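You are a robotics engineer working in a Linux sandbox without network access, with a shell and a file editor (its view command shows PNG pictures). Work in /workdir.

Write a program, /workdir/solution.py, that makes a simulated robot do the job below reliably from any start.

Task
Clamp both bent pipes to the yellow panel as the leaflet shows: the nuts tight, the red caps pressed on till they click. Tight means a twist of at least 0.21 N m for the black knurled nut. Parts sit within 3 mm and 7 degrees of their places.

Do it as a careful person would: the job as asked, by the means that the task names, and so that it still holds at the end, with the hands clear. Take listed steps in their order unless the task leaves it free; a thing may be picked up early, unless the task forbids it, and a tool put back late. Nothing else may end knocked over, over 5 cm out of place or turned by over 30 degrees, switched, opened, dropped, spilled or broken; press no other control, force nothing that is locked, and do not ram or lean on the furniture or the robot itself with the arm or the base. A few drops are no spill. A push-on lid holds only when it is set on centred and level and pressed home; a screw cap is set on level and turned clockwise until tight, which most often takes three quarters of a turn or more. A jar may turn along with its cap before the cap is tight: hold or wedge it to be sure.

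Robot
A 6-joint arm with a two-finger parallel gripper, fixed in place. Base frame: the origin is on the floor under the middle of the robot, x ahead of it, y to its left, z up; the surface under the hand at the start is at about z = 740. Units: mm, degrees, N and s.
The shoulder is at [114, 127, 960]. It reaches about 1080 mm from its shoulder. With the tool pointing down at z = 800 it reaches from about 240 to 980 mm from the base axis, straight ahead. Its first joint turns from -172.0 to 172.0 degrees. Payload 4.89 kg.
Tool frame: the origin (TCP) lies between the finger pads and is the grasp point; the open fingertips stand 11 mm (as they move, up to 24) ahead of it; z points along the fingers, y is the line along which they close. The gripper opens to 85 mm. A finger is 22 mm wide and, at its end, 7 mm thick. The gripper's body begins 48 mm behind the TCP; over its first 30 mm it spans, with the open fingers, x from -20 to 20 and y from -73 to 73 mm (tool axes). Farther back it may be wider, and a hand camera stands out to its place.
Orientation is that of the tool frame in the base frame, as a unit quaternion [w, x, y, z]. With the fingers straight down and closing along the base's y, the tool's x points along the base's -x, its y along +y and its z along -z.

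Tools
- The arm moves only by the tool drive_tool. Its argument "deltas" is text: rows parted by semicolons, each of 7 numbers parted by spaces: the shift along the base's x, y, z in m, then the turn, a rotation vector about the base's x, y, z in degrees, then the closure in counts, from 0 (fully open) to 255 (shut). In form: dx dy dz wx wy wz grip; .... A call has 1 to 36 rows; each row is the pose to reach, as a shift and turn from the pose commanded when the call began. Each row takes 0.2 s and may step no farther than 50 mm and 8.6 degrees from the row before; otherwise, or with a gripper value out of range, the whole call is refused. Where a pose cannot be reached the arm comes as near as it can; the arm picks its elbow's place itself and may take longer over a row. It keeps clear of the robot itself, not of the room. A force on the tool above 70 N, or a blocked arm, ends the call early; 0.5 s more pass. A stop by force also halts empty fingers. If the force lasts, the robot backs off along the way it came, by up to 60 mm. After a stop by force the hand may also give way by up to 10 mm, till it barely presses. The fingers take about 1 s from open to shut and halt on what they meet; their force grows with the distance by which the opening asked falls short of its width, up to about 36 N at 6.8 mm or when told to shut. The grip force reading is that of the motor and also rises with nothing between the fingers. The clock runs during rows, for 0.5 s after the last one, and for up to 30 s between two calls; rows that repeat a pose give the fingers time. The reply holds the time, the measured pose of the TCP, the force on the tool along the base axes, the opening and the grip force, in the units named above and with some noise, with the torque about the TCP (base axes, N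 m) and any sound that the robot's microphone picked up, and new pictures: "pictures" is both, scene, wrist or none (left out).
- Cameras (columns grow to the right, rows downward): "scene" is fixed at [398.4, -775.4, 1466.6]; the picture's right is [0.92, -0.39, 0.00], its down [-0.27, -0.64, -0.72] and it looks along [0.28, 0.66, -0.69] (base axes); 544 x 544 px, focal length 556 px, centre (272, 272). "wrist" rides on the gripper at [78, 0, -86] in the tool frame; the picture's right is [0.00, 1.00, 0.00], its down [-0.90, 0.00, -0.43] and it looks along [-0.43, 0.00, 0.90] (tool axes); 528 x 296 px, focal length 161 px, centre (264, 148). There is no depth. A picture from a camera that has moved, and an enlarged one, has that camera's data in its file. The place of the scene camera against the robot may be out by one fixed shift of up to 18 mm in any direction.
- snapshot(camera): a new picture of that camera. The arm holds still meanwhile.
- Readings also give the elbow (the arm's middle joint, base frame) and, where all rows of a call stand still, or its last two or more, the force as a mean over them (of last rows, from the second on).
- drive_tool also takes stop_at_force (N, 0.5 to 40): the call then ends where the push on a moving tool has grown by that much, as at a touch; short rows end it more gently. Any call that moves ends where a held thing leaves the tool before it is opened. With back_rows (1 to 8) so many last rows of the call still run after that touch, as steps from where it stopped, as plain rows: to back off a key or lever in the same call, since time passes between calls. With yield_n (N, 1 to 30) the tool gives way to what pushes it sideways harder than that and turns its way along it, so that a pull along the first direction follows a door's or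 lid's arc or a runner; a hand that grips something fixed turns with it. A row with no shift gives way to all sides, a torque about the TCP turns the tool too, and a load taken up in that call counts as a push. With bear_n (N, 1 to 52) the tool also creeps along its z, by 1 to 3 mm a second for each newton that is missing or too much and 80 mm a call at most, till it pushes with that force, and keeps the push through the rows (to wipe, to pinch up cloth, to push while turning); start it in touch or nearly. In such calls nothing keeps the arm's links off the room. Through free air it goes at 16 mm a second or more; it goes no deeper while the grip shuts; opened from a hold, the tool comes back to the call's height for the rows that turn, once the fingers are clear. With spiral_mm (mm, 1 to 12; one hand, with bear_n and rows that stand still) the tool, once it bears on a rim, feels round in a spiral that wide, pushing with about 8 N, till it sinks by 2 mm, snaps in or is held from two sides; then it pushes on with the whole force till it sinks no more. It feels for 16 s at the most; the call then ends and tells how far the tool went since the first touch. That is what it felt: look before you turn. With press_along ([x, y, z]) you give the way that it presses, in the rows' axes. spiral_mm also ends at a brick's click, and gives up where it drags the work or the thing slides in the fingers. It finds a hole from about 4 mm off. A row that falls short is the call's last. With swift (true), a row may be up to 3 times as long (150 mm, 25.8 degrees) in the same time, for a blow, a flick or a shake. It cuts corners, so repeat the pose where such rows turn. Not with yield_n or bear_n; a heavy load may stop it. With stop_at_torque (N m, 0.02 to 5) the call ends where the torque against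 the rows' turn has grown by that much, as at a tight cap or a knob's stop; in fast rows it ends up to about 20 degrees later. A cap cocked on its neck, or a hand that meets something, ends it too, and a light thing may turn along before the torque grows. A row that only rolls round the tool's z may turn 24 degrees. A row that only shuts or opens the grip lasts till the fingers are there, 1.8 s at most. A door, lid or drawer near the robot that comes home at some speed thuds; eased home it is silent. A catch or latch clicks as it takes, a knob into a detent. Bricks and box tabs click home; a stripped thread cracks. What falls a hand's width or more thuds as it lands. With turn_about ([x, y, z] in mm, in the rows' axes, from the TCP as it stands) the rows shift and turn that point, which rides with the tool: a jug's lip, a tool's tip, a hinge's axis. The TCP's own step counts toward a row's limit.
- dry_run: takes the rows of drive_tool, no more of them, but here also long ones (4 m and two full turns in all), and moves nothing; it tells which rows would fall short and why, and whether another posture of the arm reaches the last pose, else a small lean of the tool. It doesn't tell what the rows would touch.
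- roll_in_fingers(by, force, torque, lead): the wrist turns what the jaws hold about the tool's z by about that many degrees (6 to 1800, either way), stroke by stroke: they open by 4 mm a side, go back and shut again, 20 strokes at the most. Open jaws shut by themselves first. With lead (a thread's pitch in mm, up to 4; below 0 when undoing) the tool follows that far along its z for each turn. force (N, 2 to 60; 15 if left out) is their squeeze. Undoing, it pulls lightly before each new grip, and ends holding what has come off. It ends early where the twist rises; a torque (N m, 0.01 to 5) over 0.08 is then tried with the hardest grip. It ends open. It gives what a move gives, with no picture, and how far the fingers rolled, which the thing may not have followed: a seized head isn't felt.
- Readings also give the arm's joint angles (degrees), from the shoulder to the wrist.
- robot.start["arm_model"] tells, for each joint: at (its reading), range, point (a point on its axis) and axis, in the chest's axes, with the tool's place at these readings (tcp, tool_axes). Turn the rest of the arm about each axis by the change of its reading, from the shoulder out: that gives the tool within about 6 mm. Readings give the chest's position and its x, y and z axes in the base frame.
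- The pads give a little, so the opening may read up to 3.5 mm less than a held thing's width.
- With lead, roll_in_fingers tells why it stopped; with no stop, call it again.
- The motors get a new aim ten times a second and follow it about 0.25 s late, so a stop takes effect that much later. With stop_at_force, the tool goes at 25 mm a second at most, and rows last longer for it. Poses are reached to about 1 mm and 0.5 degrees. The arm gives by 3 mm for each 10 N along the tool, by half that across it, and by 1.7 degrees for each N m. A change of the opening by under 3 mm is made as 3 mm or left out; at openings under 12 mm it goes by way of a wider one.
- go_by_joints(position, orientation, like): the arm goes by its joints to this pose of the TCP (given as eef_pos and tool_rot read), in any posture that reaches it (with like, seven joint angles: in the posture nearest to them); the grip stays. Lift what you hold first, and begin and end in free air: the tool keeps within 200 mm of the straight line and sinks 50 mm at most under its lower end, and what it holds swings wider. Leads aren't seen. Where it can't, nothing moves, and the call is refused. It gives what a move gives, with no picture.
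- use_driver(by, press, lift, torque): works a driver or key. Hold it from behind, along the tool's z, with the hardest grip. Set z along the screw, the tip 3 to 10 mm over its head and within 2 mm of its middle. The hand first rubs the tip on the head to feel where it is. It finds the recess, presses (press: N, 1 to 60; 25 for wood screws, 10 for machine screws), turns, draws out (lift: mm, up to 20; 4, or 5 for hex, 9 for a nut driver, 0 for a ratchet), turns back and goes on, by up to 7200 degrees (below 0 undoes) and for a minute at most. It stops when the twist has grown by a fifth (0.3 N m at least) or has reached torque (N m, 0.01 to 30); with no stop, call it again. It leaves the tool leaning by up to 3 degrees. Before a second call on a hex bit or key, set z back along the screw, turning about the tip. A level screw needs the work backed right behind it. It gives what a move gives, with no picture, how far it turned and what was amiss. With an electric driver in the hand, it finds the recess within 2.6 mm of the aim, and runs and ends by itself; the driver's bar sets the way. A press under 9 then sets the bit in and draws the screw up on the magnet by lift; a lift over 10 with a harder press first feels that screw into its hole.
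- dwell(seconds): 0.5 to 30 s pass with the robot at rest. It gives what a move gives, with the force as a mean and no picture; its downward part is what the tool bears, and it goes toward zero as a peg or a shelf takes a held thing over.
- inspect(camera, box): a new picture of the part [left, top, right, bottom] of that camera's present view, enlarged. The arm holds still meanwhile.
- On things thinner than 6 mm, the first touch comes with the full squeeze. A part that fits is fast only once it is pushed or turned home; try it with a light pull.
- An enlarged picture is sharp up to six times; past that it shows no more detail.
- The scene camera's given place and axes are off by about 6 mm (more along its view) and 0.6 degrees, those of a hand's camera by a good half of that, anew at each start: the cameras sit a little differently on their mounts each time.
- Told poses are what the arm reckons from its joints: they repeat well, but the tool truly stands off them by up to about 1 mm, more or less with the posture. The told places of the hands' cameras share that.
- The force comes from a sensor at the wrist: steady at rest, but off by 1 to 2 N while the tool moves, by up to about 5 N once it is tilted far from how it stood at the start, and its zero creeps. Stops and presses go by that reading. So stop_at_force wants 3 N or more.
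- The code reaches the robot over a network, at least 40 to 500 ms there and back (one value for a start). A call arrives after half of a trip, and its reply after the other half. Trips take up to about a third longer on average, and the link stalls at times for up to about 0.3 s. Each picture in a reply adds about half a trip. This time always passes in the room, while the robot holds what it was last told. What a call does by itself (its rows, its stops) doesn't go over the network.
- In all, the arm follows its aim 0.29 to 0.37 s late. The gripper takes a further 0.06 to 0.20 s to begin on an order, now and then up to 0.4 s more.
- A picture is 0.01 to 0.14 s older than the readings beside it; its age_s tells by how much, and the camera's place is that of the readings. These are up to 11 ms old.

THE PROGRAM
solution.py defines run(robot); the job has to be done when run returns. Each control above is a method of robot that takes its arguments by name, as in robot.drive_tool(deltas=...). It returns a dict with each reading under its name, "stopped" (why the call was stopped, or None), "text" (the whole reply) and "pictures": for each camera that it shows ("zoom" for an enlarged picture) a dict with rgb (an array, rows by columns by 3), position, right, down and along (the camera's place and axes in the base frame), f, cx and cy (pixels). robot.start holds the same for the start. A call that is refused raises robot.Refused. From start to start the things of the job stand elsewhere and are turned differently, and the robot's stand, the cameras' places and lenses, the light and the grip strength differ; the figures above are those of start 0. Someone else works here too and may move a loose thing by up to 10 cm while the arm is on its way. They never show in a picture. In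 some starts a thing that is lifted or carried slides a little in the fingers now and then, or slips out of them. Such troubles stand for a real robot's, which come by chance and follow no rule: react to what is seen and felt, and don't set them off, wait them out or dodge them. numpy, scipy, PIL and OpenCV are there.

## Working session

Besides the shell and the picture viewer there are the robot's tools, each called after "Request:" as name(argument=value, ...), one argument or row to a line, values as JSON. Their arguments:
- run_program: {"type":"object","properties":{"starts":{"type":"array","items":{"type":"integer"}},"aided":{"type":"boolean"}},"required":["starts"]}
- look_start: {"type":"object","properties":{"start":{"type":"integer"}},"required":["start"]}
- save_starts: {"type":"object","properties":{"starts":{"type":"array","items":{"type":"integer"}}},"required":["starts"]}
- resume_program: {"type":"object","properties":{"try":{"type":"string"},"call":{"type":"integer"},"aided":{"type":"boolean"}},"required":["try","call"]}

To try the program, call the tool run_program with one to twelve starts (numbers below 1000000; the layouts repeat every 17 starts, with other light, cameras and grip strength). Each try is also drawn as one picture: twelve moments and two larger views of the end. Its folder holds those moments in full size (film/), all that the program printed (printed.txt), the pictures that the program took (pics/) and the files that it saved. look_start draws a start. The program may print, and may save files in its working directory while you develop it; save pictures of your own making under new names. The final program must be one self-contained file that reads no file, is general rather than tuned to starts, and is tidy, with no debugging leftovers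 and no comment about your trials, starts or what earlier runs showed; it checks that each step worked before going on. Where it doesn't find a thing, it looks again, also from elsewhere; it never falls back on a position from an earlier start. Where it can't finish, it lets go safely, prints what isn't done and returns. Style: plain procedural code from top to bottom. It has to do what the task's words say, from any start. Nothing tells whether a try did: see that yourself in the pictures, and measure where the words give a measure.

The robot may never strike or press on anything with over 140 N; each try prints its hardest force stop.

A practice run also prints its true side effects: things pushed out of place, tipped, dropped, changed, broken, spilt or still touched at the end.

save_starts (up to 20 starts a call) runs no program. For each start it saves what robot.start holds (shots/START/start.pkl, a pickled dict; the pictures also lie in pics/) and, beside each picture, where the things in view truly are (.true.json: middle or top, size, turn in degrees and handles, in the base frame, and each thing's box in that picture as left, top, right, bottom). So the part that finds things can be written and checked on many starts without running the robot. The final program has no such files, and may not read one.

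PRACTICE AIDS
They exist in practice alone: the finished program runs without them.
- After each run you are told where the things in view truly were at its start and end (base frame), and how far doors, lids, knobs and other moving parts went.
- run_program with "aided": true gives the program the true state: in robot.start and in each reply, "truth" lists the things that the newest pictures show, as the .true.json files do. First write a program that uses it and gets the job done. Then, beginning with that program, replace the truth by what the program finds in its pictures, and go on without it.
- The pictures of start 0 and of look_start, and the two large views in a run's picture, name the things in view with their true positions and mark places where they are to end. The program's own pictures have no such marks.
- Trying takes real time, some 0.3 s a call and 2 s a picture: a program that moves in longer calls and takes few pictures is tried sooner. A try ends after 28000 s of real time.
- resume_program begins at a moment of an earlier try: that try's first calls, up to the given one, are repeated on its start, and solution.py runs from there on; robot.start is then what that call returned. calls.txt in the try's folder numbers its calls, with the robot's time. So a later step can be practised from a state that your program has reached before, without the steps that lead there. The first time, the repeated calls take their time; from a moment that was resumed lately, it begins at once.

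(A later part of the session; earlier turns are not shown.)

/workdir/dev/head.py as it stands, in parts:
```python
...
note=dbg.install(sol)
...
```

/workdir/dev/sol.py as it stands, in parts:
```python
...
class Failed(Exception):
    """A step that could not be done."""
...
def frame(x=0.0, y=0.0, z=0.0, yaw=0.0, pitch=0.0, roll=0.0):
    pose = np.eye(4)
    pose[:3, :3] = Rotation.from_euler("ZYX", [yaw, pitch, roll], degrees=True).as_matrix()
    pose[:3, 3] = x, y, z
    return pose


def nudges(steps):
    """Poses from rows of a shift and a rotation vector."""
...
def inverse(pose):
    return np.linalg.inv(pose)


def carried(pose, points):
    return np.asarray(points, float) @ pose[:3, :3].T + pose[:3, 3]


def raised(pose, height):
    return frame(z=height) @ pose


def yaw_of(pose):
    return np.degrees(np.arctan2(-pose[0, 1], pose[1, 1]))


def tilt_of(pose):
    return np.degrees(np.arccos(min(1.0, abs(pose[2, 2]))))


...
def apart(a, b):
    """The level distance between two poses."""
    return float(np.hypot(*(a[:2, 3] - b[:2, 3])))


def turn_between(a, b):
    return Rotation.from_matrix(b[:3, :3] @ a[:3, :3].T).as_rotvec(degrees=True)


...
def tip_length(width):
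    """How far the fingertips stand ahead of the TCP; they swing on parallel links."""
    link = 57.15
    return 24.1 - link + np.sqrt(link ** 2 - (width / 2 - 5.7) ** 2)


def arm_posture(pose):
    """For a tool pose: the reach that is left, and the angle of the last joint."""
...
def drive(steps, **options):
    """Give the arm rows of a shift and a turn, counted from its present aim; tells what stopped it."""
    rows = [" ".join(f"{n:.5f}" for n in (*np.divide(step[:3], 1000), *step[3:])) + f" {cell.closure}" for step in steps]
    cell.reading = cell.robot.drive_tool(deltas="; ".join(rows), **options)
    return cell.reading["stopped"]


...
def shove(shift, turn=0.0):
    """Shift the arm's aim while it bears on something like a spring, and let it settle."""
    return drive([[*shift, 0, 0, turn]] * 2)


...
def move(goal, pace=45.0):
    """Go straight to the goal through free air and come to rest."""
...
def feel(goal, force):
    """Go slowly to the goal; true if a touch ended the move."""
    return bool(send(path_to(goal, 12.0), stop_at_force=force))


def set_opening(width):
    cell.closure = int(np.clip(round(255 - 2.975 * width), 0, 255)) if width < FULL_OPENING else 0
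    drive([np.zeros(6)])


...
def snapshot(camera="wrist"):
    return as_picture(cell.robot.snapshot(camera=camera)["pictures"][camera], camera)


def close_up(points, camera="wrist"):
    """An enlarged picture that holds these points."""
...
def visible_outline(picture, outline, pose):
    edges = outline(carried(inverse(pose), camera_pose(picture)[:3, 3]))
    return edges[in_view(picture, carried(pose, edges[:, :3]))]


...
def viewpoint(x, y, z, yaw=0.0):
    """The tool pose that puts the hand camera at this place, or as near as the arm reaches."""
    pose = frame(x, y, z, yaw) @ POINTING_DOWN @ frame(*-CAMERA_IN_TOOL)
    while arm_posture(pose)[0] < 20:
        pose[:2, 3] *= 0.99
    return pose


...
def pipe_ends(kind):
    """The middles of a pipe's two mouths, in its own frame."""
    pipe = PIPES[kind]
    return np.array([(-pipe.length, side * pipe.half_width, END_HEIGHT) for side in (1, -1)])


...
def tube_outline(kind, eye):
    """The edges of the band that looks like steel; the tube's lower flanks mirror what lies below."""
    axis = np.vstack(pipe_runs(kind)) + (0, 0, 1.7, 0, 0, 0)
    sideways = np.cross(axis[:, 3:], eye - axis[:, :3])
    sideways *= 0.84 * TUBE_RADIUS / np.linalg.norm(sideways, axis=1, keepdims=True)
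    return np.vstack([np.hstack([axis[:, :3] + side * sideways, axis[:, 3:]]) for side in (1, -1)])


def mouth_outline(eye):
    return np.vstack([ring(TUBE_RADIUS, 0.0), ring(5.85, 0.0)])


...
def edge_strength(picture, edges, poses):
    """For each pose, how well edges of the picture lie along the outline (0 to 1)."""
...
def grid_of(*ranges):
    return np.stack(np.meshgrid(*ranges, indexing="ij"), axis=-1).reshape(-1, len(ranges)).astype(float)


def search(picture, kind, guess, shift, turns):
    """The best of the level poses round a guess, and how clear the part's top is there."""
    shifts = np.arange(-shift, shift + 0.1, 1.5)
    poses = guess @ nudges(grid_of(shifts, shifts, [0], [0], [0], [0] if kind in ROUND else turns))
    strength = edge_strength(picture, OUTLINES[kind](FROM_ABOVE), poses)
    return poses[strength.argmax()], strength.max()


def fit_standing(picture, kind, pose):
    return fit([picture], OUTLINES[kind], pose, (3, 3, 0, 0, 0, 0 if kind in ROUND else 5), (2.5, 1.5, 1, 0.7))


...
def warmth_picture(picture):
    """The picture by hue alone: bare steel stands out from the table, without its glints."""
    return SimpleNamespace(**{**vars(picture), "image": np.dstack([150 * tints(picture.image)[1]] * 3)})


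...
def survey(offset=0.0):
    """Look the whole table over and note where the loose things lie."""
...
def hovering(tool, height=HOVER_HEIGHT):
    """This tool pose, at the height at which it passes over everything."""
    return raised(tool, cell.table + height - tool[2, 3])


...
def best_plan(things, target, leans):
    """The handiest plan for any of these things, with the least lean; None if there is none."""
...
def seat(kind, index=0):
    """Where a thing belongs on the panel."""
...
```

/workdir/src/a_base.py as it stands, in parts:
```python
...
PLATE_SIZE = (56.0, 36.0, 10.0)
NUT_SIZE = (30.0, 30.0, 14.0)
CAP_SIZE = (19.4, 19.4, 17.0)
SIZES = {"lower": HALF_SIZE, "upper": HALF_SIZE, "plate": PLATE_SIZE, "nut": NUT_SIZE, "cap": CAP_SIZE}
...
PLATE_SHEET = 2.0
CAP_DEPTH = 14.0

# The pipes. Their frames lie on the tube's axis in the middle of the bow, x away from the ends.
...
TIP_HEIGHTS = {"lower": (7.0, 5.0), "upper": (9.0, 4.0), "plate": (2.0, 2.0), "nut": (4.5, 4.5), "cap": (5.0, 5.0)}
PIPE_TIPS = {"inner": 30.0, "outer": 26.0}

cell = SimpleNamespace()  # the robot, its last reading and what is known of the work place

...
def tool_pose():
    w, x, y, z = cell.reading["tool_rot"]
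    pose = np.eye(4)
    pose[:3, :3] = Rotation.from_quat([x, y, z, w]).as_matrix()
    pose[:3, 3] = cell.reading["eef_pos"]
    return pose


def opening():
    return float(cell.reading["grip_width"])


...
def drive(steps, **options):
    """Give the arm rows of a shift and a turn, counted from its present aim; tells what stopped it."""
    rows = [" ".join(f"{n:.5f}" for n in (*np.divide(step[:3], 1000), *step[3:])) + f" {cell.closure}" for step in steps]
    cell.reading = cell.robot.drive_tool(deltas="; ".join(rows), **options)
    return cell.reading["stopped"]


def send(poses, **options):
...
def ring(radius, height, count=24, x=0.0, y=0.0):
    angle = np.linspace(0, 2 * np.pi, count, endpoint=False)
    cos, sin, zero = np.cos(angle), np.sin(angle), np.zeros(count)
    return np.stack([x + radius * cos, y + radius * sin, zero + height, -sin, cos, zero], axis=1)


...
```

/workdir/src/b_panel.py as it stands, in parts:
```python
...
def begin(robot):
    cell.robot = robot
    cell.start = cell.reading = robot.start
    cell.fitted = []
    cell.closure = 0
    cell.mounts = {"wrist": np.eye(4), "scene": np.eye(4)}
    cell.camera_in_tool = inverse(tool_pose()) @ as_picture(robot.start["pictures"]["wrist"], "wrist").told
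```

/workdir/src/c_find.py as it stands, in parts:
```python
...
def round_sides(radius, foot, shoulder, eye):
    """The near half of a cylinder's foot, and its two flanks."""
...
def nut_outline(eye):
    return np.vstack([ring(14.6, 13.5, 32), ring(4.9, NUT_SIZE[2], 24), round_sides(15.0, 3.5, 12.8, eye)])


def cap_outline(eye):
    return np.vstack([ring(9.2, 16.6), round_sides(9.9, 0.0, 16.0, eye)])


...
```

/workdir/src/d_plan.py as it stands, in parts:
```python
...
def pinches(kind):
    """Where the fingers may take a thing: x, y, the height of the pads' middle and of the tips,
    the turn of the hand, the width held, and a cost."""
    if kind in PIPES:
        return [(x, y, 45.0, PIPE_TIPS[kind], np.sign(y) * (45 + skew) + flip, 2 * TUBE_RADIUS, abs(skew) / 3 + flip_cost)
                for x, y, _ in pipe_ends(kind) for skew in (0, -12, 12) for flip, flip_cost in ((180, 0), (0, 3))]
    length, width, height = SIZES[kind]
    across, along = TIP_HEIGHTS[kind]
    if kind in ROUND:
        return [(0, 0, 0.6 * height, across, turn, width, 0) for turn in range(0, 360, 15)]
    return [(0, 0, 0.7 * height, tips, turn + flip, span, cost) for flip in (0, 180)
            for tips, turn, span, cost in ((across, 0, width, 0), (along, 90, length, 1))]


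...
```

View /workdir/pics/t.png

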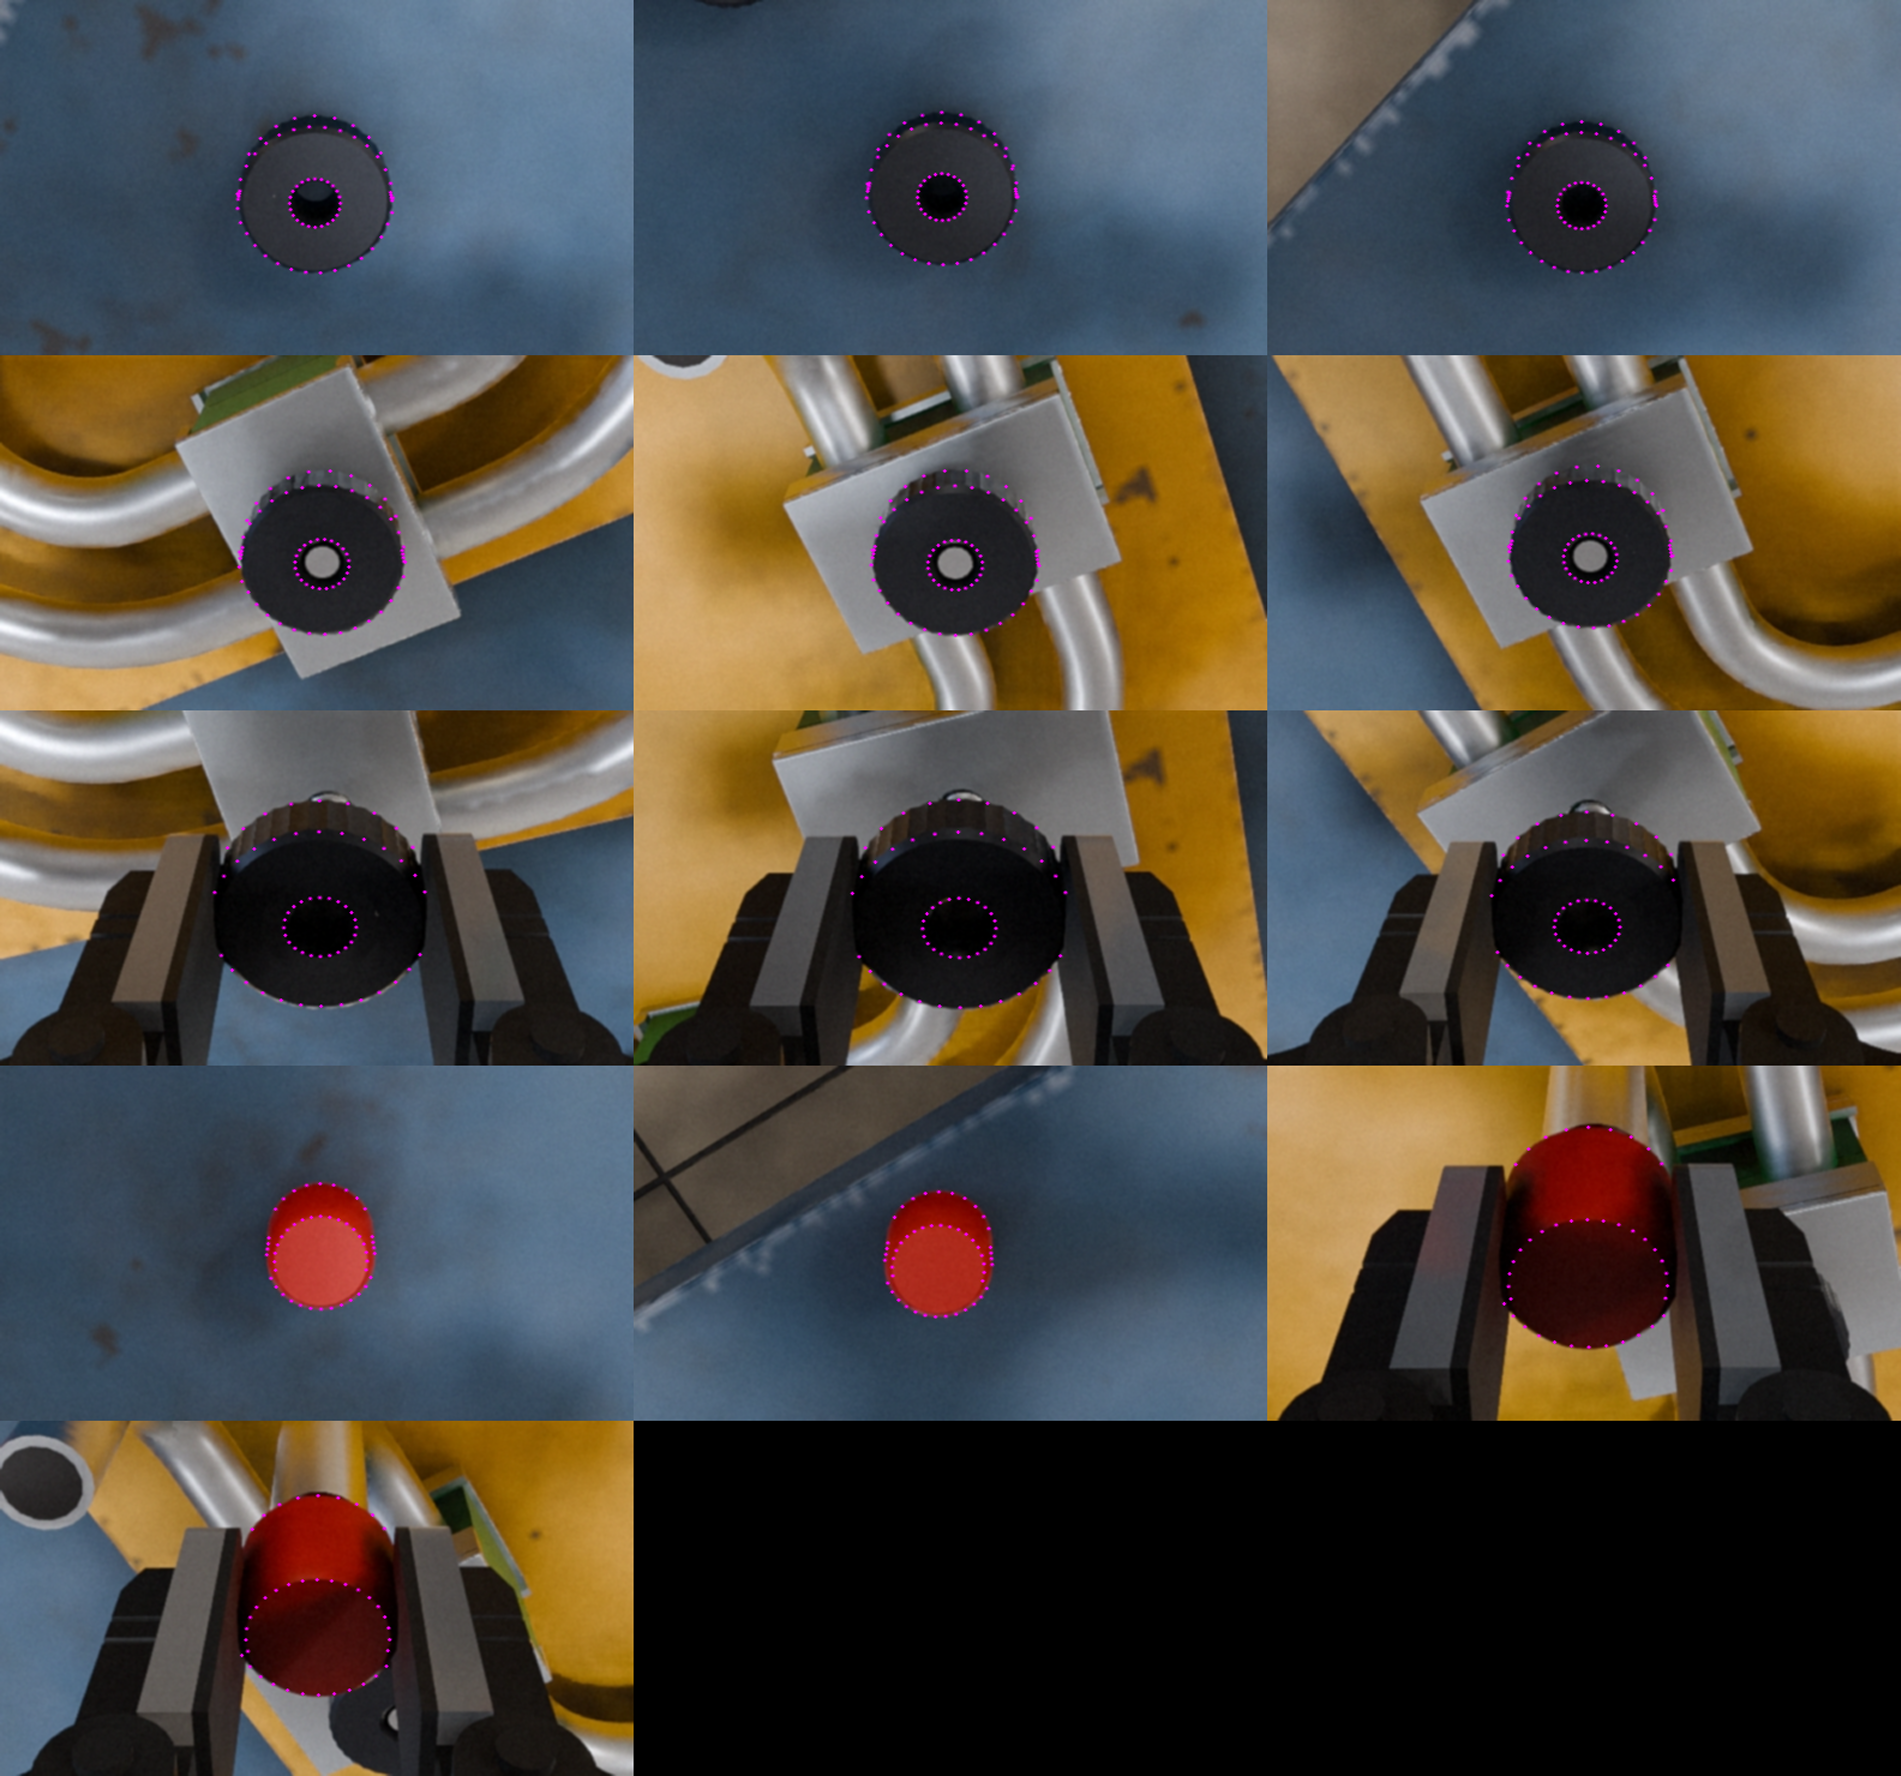

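```bash
cd /workdir && df -h . | tail -1; nproc; du -sh runs; python3 - <<'EOF'
import re
def sub(f,a,b,n=1):
    s=open(f).read(); assert a in s,(f,a); open(f,'w').write(s.replace(a,b) if n==0 else s.replace(a,b,n))
A='src/a_base.py'
sub(A,'NUT_SIZE = (30.0, 30.0, 14.0)','NUT_SIZE = (30.0, 30.0, 15.0)')
sub(A,'CAP_SIZE = (19.4, 19.4, 17.0)','CAP_SIZE = (20.7, 20.7, 17.0)')
sub(A,'CAP_DEPTH = 14.0\n','CAP_DEPTH = 12.6\nTHREAD_PITCH = 1.25\nTHREAD_START = 8.0  # how far above its seat a nut meets the thread\nNUT_TORQUE = 0.32  # N m\nCAP_FORCE = 52.0  # the hardest push on a cap, N\n')
sub(A,'PIPE_TIPS = {"inner": 30.0, "outer": 26.0}\n','PIPE_TIPS = {"inner": 30.0, "outer": 26.0}\nLEANS = (0, 8, 16, 24, 32)\n')
sub(A,'''    cell.reading = cell.robot.drive_tool(deltas="; ".join(rows), **options)
''','''    cell.reading = cell.robot.drive_tool(deltas="; ".join(rows), **options)
    cell.snaps += "snap" in cell.reading.get("heard", "")
    if cell.reading.get("heard") or "left" in str(cell.reading["stopped"]): note("EVENT", cell.reading.get("heard"), cell.reading["stopped"], tool_pose()[:3, 3], opening())  # DEV
''')
sub('src/b_panel.py','    cell.closure = 0\n','    cell.closure = cell.snaps = 0\n    cell.in_hand = None\n')
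C='src/c_find.py'
sub(C,'ring(14.6, 13.5, 32), ring(4.9, NUT_SIZE[2], 24), round_sides(15.0, 3.5, 12.8, eye)','ring(14.7, 14.4, 32), ring(4.9, NUT_SIZE[2], 24), round_sides(15.0, 6.5, 14.0, eye)')
sub(C,'''    return np.vstack([ring(9.2, 16.6), round_sides(9.9, 0.0, 16.0, eye)])
''','''    top, shoulder = ring(8.75, CAP_SIZE[2]), ring(CAP_SIZE[0] / 2, 15.0)
    far = top[:, :2] @ eye[:2] < -2.6 * np.linalg.norm(eye[:2])
    return np.vstack([top[~far], shoulder[far], round_sides(CAP_SIZE[0] / 2, -0.3, 15.0, eye)])
''')
sub('src/d_plan.py','(along, 90, length, 1))]','(along, 90, length, 30 if kind == "plate" else 1))]')
EOF
cat dev/t8.py
```

```text
/dev/vda        252G  2.9G   79G   4% /
2
1.1G	runs
from off import *
import time
for s in map(int,sys.argv[1:]):
    d=pickle.load(open(f'sv/{s}.found','rb')); vars(cell).update(d); cell.fitted=[]
    cell.start=pickle.load(open(f'../shots/{s%17}/start.pkl','rb')); t=time.time(); out=[]
    for kind,n in [('lower',3),('outer',1),('inner',1),('upper',3),('plate',3),('nut',3),('cap',4)]:
        for i in range(n):
            pl=best_plan([x for x in cell.loose if x.kind==kind],seat(kind,i),(0,8,16,24,32)); th,g,goal=pl.thing,pl.grip,pl.goal
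            if g is None: out.append(f'{kind}:NONE'); goal=seat(kind,i)
            else:
                ar=obstacles(th); c=(clearance(th.pose@g.pose,g.width+FINGER_PLAY,ar),clearance(goal@g.pose,g.width+RELEASE_PLAY,ar)); l=tilt_of(g.pose)
                if l>1 or c[0]<5 or kind in PIPES or s==17: out.append(f'{kind}:w{g.width:.0f} l{l:.0f} c{c[0]:.1f}/{c[1]:.1f} k{g.cost:.0f}')
            cell.loose=[x for x in cell.loose if x is not th]; th.pose=goal; cell.fitted.append(th)
    print(s,'%.1f'%(time.time()-t),' | '.join(out))
```

```bash
cd /workdir && cat > src/e_hand.py <<'EOF'


# ---------------------------------------------------------------- taking and setting down

def travel(goal, sweep=0.0):
    """Pass over the things to the goal, keeping the hand and what sweeps round it off the leaflet."""
    limit = cell.panel[0, 3] + PANEL_SIZE[0] / 2 - sweep
    for end in (tool_pose(), goal):
        if end[0, 3] > limit + 5 and (sweep or apart(tool_pose(), goal) > 60):
            move(frame(limit - end[0, 3]) @ end, 35.0)
    move(goal, 35.0)


def rise(height=HOVER_HEIGHT):
    if tool_pose()[2, 3] < cell.table + height - 2:
        move(hovering(tool_pose(), height), 25.0)


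def above_of(pose):
    """How far the tool stands above this pose."""
    return tool_pose()[2, 3] - pose[2, 3]


def around_it(kind, pose, margin):
    """The corners of a box round a small part."""
    reach = SIZES[kind][0] / 2 + margin
    return pose[:3, 3] + grid_of((-reach, reach), (-reach, reach), (0, SIZES[kind][2]))


def look_closely(thing, grip):
    """Measure a loose thing from above; false if it is no longer there."""
    if thing.kind in PIPES:
        end = carried(thing.pose, min(pipe_ends(thing.kind), key=lambda end: np.linalg.norm(end - grip.pose[:3, 3])))
        mouth = see_mouth(end)
        return mouth is not None and np.linalg.norm(mouth - end) < 2
    picture = close_up(around_it(thing.kind, thing.pose, 10))
    pose, _ = search(picture, thing.kind, thing.pose, 7.5, np.arange(-12, 13, 3))
    pose, support = fit_standing(picture, thing.kind, pose)
    clarity = edge_strength(picture, visible_outline(picture, OUTLINES[thing.kind], pose), pose[None])[0]
    note("look", thing.kind, clarity, support, (inverse(thing.pose) @ pose)[:2, 3], picture=(picture, OUTLINES[thing.kind], pose))  # DEV
    thing.pose = pose
    return clarity > 0.45


def see_mouth(guess, height_spread=0.0):
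    """The middle of the pipe's mouth that lies near this point, or None."""
    picture = close_up(guess + grid_of((-20, 20), (-20, 20), [0]))
    shifts = np.arange(-9, 9.1, 0.75)
    poses = frame(*guess) @ nudges(grid_of(shifts, shifts, [-height_spread, 0, height_spread], [0], [0], [0]))
    best = poses[edge_strength(picture, mouth_outline(FROM_ABOVE), poses).argmax()]
    pose, support = fit([picture], mouth_outline, best, (3, 3, height_spread, 0, 0, 0), (1, 0.6, 0.4, 0.3))
    note("mouth", support, pose[:3, 3] - guess, picture=(picture, mouth_outline, pose))  # DEV
    return pose[:3, 3] if support > 0.6 else None


def visit_mouth(guess, height_spread=0.0):
    """The same, seen from straight above."""
    rise()
    set_opening(FULL_OPENING)
    travel(viewpoint(guess[0], guess[1], cell.table + HOVER_HEIGHT - CAMERA_IN_TOOL[2]))
    return see_mouth(guess, height_spread)


def measure_pipe(kind, guess, height_spread=0.0):
    """A pipe's pose from its two mouths; None if they are not there."""
    mouths = [visit_mouth(end, height_spread) for end in carried(guess, pipe_ends(kind))]
    if any(mouth is None for mouth in mouths):
        return None
    across, middle = mouths[0] - mouths[1], np.mean(mouths, axis=0)
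    if abs(np.linalg.norm(across) - 2 * PIPES[kind].half_width) > 3:
        return None
    yaw, roll = np.degrees([np.arctan2(-across[0], across[1]), np.arcsin(across[2] / np.linalg.norm(across))])
    pitch = np.degrees((middle[2] - guess[2, 3] - END_HEIGHT) / PIPES[kind].length)
    return frame(*middle, yaw, pitch, roll) @ frame(PIPES[kind].length, 0, -END_HEIGHT)


def holding(grip):
    return abs(opening() - grip.width) < 3.6


def carrying_height(kind):
    return HOVER_HEIGHT + (45 if kind in PIPES else 0)


def take(plan):
    """Pick the thing up and lift it; false if that did not work."""
    thing, grip = plan.thing, plan.grip
    rise()
    set_opening(FULL_OPENING)
    travel(hovering(thing.pose @ grip.pose))
    if not look_closely(thing, grip):
        return False
    set_opening(grip.width + FINGER_PLAY)
    grasp = thing.pose @ grip.pose
    move(raised(grasp, 45), 25.0)
    if feel(grasp, 5):
        note("blocked", above_of(grasp))  # DEV
        return False
    set_opening(grip.width - 5 if thing.kind == "cap" else 0)
    note("gripped", thing.kind, grip.width, "lean", tilt_of(grasp), opening(), cell.reading["grasp_force"], cell.reading["ft_force"], grasp[:3, 3])  # DEV
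    if not holding(grip):
        set_opening(grip.width + FINGER_PLAY)
        return False
    cell.loose = [other for other in cell.loose if other is not thing]
    cell.in_hand = plan
    grip.held = inverse(tool_pose()) @ thing.pose
    rise(carrying_height(thing.kind))
    return holding(grip)


def let_go():
    set_opening(cell.in_hand.grip.width + RELEASE_PLAY)
    cell.in_hand = None
    rise()


def carry(pose):
    """Carry the held thing high over the others until it hangs above this pose."""
    kind, grip = cell.in_hand.thing.kind, cell.in_hand.grip
    rise(carrying_height(kind))
    travel(hovering(pose @ inverse(grip.held), carrying_height(kind)), 220.0 if kind in PIPES else 0.0)


def put_back():
    """Set what the fingers hold down where it was taken from."""
    plan = cell.in_hand
    if plan and holding(plan.grip):
        note("PUT BACK")  # DEV
        carry(plan.thing.pose)
        feel(raised(plan.thing.pose, -8) @ inverse(plan.grip.held), 4)
    if plan:
        let_go()
    rise()


def fetch(kind, target):
    """Get a thing of this kind into the fingers, held so that it can be brought to the target."""
    for offset in (0, 30, -30, 15, -15):
        things = [thing for thing in cell.loose if thing.kind == kind]
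        if kind in PIPES and things:
            things[0].pose = measure_pipe(kind, things[0].pose)
        plan = best_plan([thing for thing in things if thing.pose is not None], target, LEANS)
        if plan and take(plan):
            return plan
        note("FETCH FAILED", kind, len(things), plan is not None)  # DEV
        put_back()
        survey(offset)
    raise Failed(f"no {NAMES[kind]} can be picked up")


def moved_outline(pose, edges):
    return np.hstack([carried(pose, edges[:, :3]), edges[:, 3:] @ pose[:3, :3].T])


def measure_in_hand(kind, grip):
    """The pose of the thing in the fingers as the hand camera sees it, and the share of it that is seen."""
    tool = tool_pose()
    pose = tool @ grip.held
    if kind in PIPES:
        picture = snapshot()
        pivot = inverse(pose) @ tool @ frame(z=5)
        outline = lambda eye: moved_outline(inverse(pivot), tube_outline(kind, carried(pivot, eye)))
        found, support = fit([warmth_picture(picture)], outline, pose @ pivot, (2, 0.5, 2, 3, 3, 3), (14, 10, 7, 5, 3, 2))
    else:
        picture = close_up(around_it(kind, pose, 6))
        pivot = inverse(pose) @ tool @ frame(z=tip_length(grip.width) - 5)
        outline = lambda eye: moved_outline(inverse(pivot), OUTLINES[kind](carried(pivot, eye)))
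        found, support = fit([picture], outline, pose @ pivot, (1.5, 0.5, 0.5, 0.2, 1, 0.2), (2, 1.5, 1, 0.6, 0.4))
    change = inverse(pose @ pivot) @ found  # DEV
    note("in hand", kind, support, change[:3, 3], turn_between(np.eye(4), change), opening(), picture=(picture, outline, found))  # DEV
    return inverse(tool) @ found @ inverse(pivot), support


def bring(plan, gap):
    """Hold a small part this far above its goal, as the hand camera sees it; false if it is lost."""
    grip = plan.grip
    above = raised(plan.goal, gap)
    carry(above)
    move(above @ inverse(grip.held), 20.0)
    if not holding(grip):
        return False
    held, support = measure_in_hand(plan.thing.kind, grip)
    if support < 0.25:
        return False
    grip.held = held
    move(above @ inverse(grip.held))
    return True
EOF
cat > src/f_fit.py <<'EOF'


# ---------------------------------------------------------------- seating things

def work_in(home, across, span, gripped=True):
    """Bear on a thing and drag it to and fro until it drops into its seat.

    The tool touches the thing, and stands at home once that is seated. The seats have sharp rims,
    on which a straight push does not centre anything. Gives the number of drags, or None if they fail."""
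    shove((0, 0, -above_of(home) - BEARING_DEPTH))
    twists = iter([0.0, 0.8, -1.6, 2.4, -3.2] + [1.6, -1.6] * 20)
    offset, step, lowest, drags = 0.0, 1.2, above_of(home), 0
    log = [above_of(home)]  # DEV
    while drags < 30 and above_of(home) > 0.6 + 0.03 * drags:
        twist = 0.0
        if above_of(home) > lowest + 0.6 or offset * np.sign(step) >= span:
            step, lowest, twist = -step, above_of(home), next(twists)
            log.append("R")  # DEV
        lowest = min(lowest, above_of(home))
        offset, drags = offset + step, drags + 1
        shove(step * across, twist)
        log.append(above_of(home))  # DEV
    seated = above_of(home) < 1.5
    if gripped and drags:
        shove(-offset * across)
    note("work in", seated, offset, " ".join(x if x == "R" else "%.1f" % x for x in log), "end %.1f" % above_of(home))  # DEV
    shove((0, 0, BEARING_DEPTH / 2))
    return drags if seated else None


def pointing_at(spot, width):
    """The tool pose with the fingertips on either side of this spot along its y, the handier way round."""
    poses = [spot @ frame(z=tip_length(width), yaw=yaw) @ POINTING_DOWN for yaw in (0, 180)]
    return min(poses, key=lambda pose: abs(arm_posture(pose)[1]))


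def come_down(home, width, force=4):
    """Bring the fingers, opened this wide, down to a tool pose or until they touch."""
    rise()
    set_opening(width)
    travel(hovering(home))
    move(raised(home, 25), 25.0)
    return feel(home, force)


def touch(spot, width):
    """Set the fingertips on top of something; gives the tool's pose if it were level with the spot."""
    home = pointing_at(spot, width)
    come_down(raised(home, -4), width)
    return home


def slip_over(plan, entry):
    """Lower the held part over the stud or tube that it meets so far above its goal.

    Gives the tool's pose with the part at its goal, or None if the part finds no way in."""
    home = plan.goal @ inverse(plan.grip.held)
    feel(raised(home, -3), 5)
    note("down", plan.thing.kind, tool_pose()[:3, 3] - home[:3, 3], "entry", entry, cell.reading["ft_force"])  # DEV
    if above_of(home) > entry - 2.5:
        drive([np.zeros(6)] * 2, bear_n=8, spiral_mm=4, press_along=[0, 0, -1])
        note("spiral", tool_pose()[:3, 3] - home[:3, 3], cell.reading["ft_force"], cell.reading["stopped"], cell.reading["text"][-150:].split("\n")[-1])  # DEV
        shove((0, 0, 2.5))
        if above_of(home) > entry - 2.5:
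            return None
        home[:2, 3] = tool_pose()[:2, 3]
    return home if holding(plan.grip) else None


def seen_error(kind, index):
    """How a part stands against its seat as the hand camera sees it; None if it is not seen there."""
    goal = seat(kind, index)
    rise()
    set_opening(FULL_OPENING)
    if apart(tool_pose(), goal) > 10:
        travel(hovering(pointing_at(frame(*goal[:3, 3]), FULL_OPENING)))
    picture = close_up(around_it(kind, goal, 10))
    pose, support = fit([picture], OUTLINES[kind], goal, (2, 2, 3, 0, 0, 0 if kind in ROUND else 3), (3, 2, 1.5, 1, 0.7))
    error = inverse(goal) @ pose
    note("sits", kind, index, support, error[:3, 3], yaw_of(error), picture=(picture, OUTLINES[kind], pose))  # DEV
    return error if support > 0.5 else None


def sits(kind, index):
    error = seen_error(kind, index)
    return error is not None and abs(error[2, 3]) < 1.3 and abs(yaw_of(error)) < 2.5


def catching_way(kind, index):
    """The level direction in which a part may catch on the rims of its seat."""
    return seat(kind, index)[:3, 0 if kind == "upper" else 1]


def reseat(kind, index):
    """Square a clamp half, with its plate if it has one, and work it down again."""
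    half = "upper" if kind == "plate" else kind
    length = HALF_SIZE[0]
    grasp = pointing_at(seat(half, index) @ frame(z=7, yaw=90), length)
    come_down(grasp, length + 20)
    set_opening(0)
    set_opening(length + 20)
    excess = above_of_top(kind, index)
    note("RESEAT", kind, index, excess)  # DEV
    if excess > 1.2:
        come_down(grasp, length + FINGER_PLAY)
        set_opening(0)
        work_in(raised(tool_pose(), -excess), catching_way(half, index), 4.5)
        set_opening(length + RELEASE_PLAY)
    rise()


def above_of_top(kind, index):
    """How much too high a part's top is, by touch."""
    home = touch(seat(kind, index) @ frame(z=SIZES[kind][2], yaw=90), 38)
    return above_of(home)


def make_sure_of(kind, index):
    """See that a clamp half or plate is down on its seat, and seat it again if it is not."""
    for _ in range(4):
        if sits(kind, index):
            return
        reseat(kind, index)
    if not sits(kind, index):
        raise Failed(f"a {NAMES[kind]} does not go down on its seat")
EOF
cat > src/g_job.py <<'EOF'


# ---------------------------------------------------------------- the steps of the leaflet

def set_on_stud(kind, index):
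    """Bring a part from the table and lower it over the stud; the fingers still hold it then."""
    goal = seat(kind, index)
    stud_top = cell.panel[2, 3] + STUD_TOP - goal[2, 3]
    entry = stud_top - (PLATE_SIZE[2] - PLATE_SHEET if kind == "plate" else 0)
    for _ in range(4):
        plan = fetch(kind, goal)
        home = slip_over(plan, entry) if bring(plan, stud_top + 6) else None
        if home is not None:
            cell.fitted.append(SimpleNamespace(kind=kind, pose=goal))
            return home
        put_back()
        survey()
    raise Failed(f"a {NAMES[kind]} does not go over its stud")


def fit_clamp_part(kind, index):
    if kind == "plate":
        make_sure_of("upper", index)
    home = set_on_stud(kind, index)
    fingertips_in_the_way = kind == "plate" and cell.in_hand.grip.width > PLATE_SIZE[1]
    if not fingertips_in_the_way:
        work_in(home, catching_way(kind, index), 4.5)
    let_go()
    make_sure_of(kind, index)


def lay_pipe(kind, goal, lying=None):
    """Lay the held pipe onto the lower halves; false if it does not get there."""
    grip = cell.in_hand.grip
    home = goal @ inverse(grip.held)
    carry(goal)
    move(raised(home, 50), 20.0)
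    measure_in_hand(kind, grip)  # DEV
    feel(raised(home, -4), 4)
    note("pipe down", tool_pose()[:3, 3] - home[:3, 3], cell.reading["ft_force"], opening())  # DEV
    if not holding(grip) or above_of(home) > 10:
        return False
    let_go()
    return True


def bed_pipe(kind):
    """Work the pipe into its three grooves with the fingertips, until it lies deep in all of them."""
    deep = 0
    for index in (2, 0, 1) * 3:
        outward = GROOVE_OFFSET * (1 if kind == "outer" else -1) * (-1 if STUDS[index][1] < 0 else 1)
        crown = seat("upper", index) @ frame(outward, 0, TUBE_RADIUS)
        drags = work_in(touch(crown, 20), crown[:3, 0], 10, gripped=False)
        deep = 0 if drags is None else 1 if drags else deep + 1
        if deep == 3:
            break
    rise()
    return deep > 0


def fit_pipe(kind, index):
    goal = seat(kind)
    for _ in range(5):
        fetch(kind, goal)
        lying = measure_pipe(kind, goal, 4.0) if lay_pipe(kind, goal) else None
        if lying is None:
            put_back()
            survey()
            continue
        error = inverse(goal) @ lying
        note("pipe lies", kind, error[:3, 3], turn_between(np.eye(4), error))  # DEV
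        if bed_pipe(kind):
            cell.fitted.append(SimpleNamespace(kind=kind, pose=goal))
            return
        break
    raise Failed(f"the {NAMES[kind]} does not go into its grooves")


def twist_held(grasp):
    """Grip the nut hard and turn it on slowly; gives the twist that it stands, in N m."""
    move(grasp)
    set_opening(0)
    rest = cell.reading["ft_torque"][2]
    drive([[0, 0, 0, 0, 0, -turn] for turn in np.arange(1, 31)], stop_at_torque=NUT_TORQUE)
    twist = cell.reading["ft_torque"][2] - rest
    note("twist", twist, rest, yaw_of(tool_pose()) - yaw_of(grasp), cell.reading["stopped"], cell.reading["grasp_force"])  # DEV
    set_opening(NUT_SIZE[0] + FINGER_PLAY)
    return twist


def run_down(index, height):
    """Screw the nut, which stands about so far above its seat, down until it is tight."""
    grasp = pointing_at(seat("nut", index) @ frame(z=7), NUT_SIZE[0])
    come_down(raised(grasp, height), NUT_SIZE[0] + FINGER_PLAY)
    for _ in range(6):
        cell.reading = cell.robot.roll_in_fingers(by=1800, force=20, torque=NUT_TORQUE, lead=THREAD_PITCH)
        note("rolled", cell.reading.get("fingers rolled"), cell.reading["stopped"], cell.reading.get("heard"), tool_pose()[:3, 3] - grasp[:3, 3])  # DEV
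        set_opening(NUT_SIZE[0] + FINGER_PLAY)
        if cell.reading["stopped"] or tight:
            break
EOF
```

```text
(no output)
```

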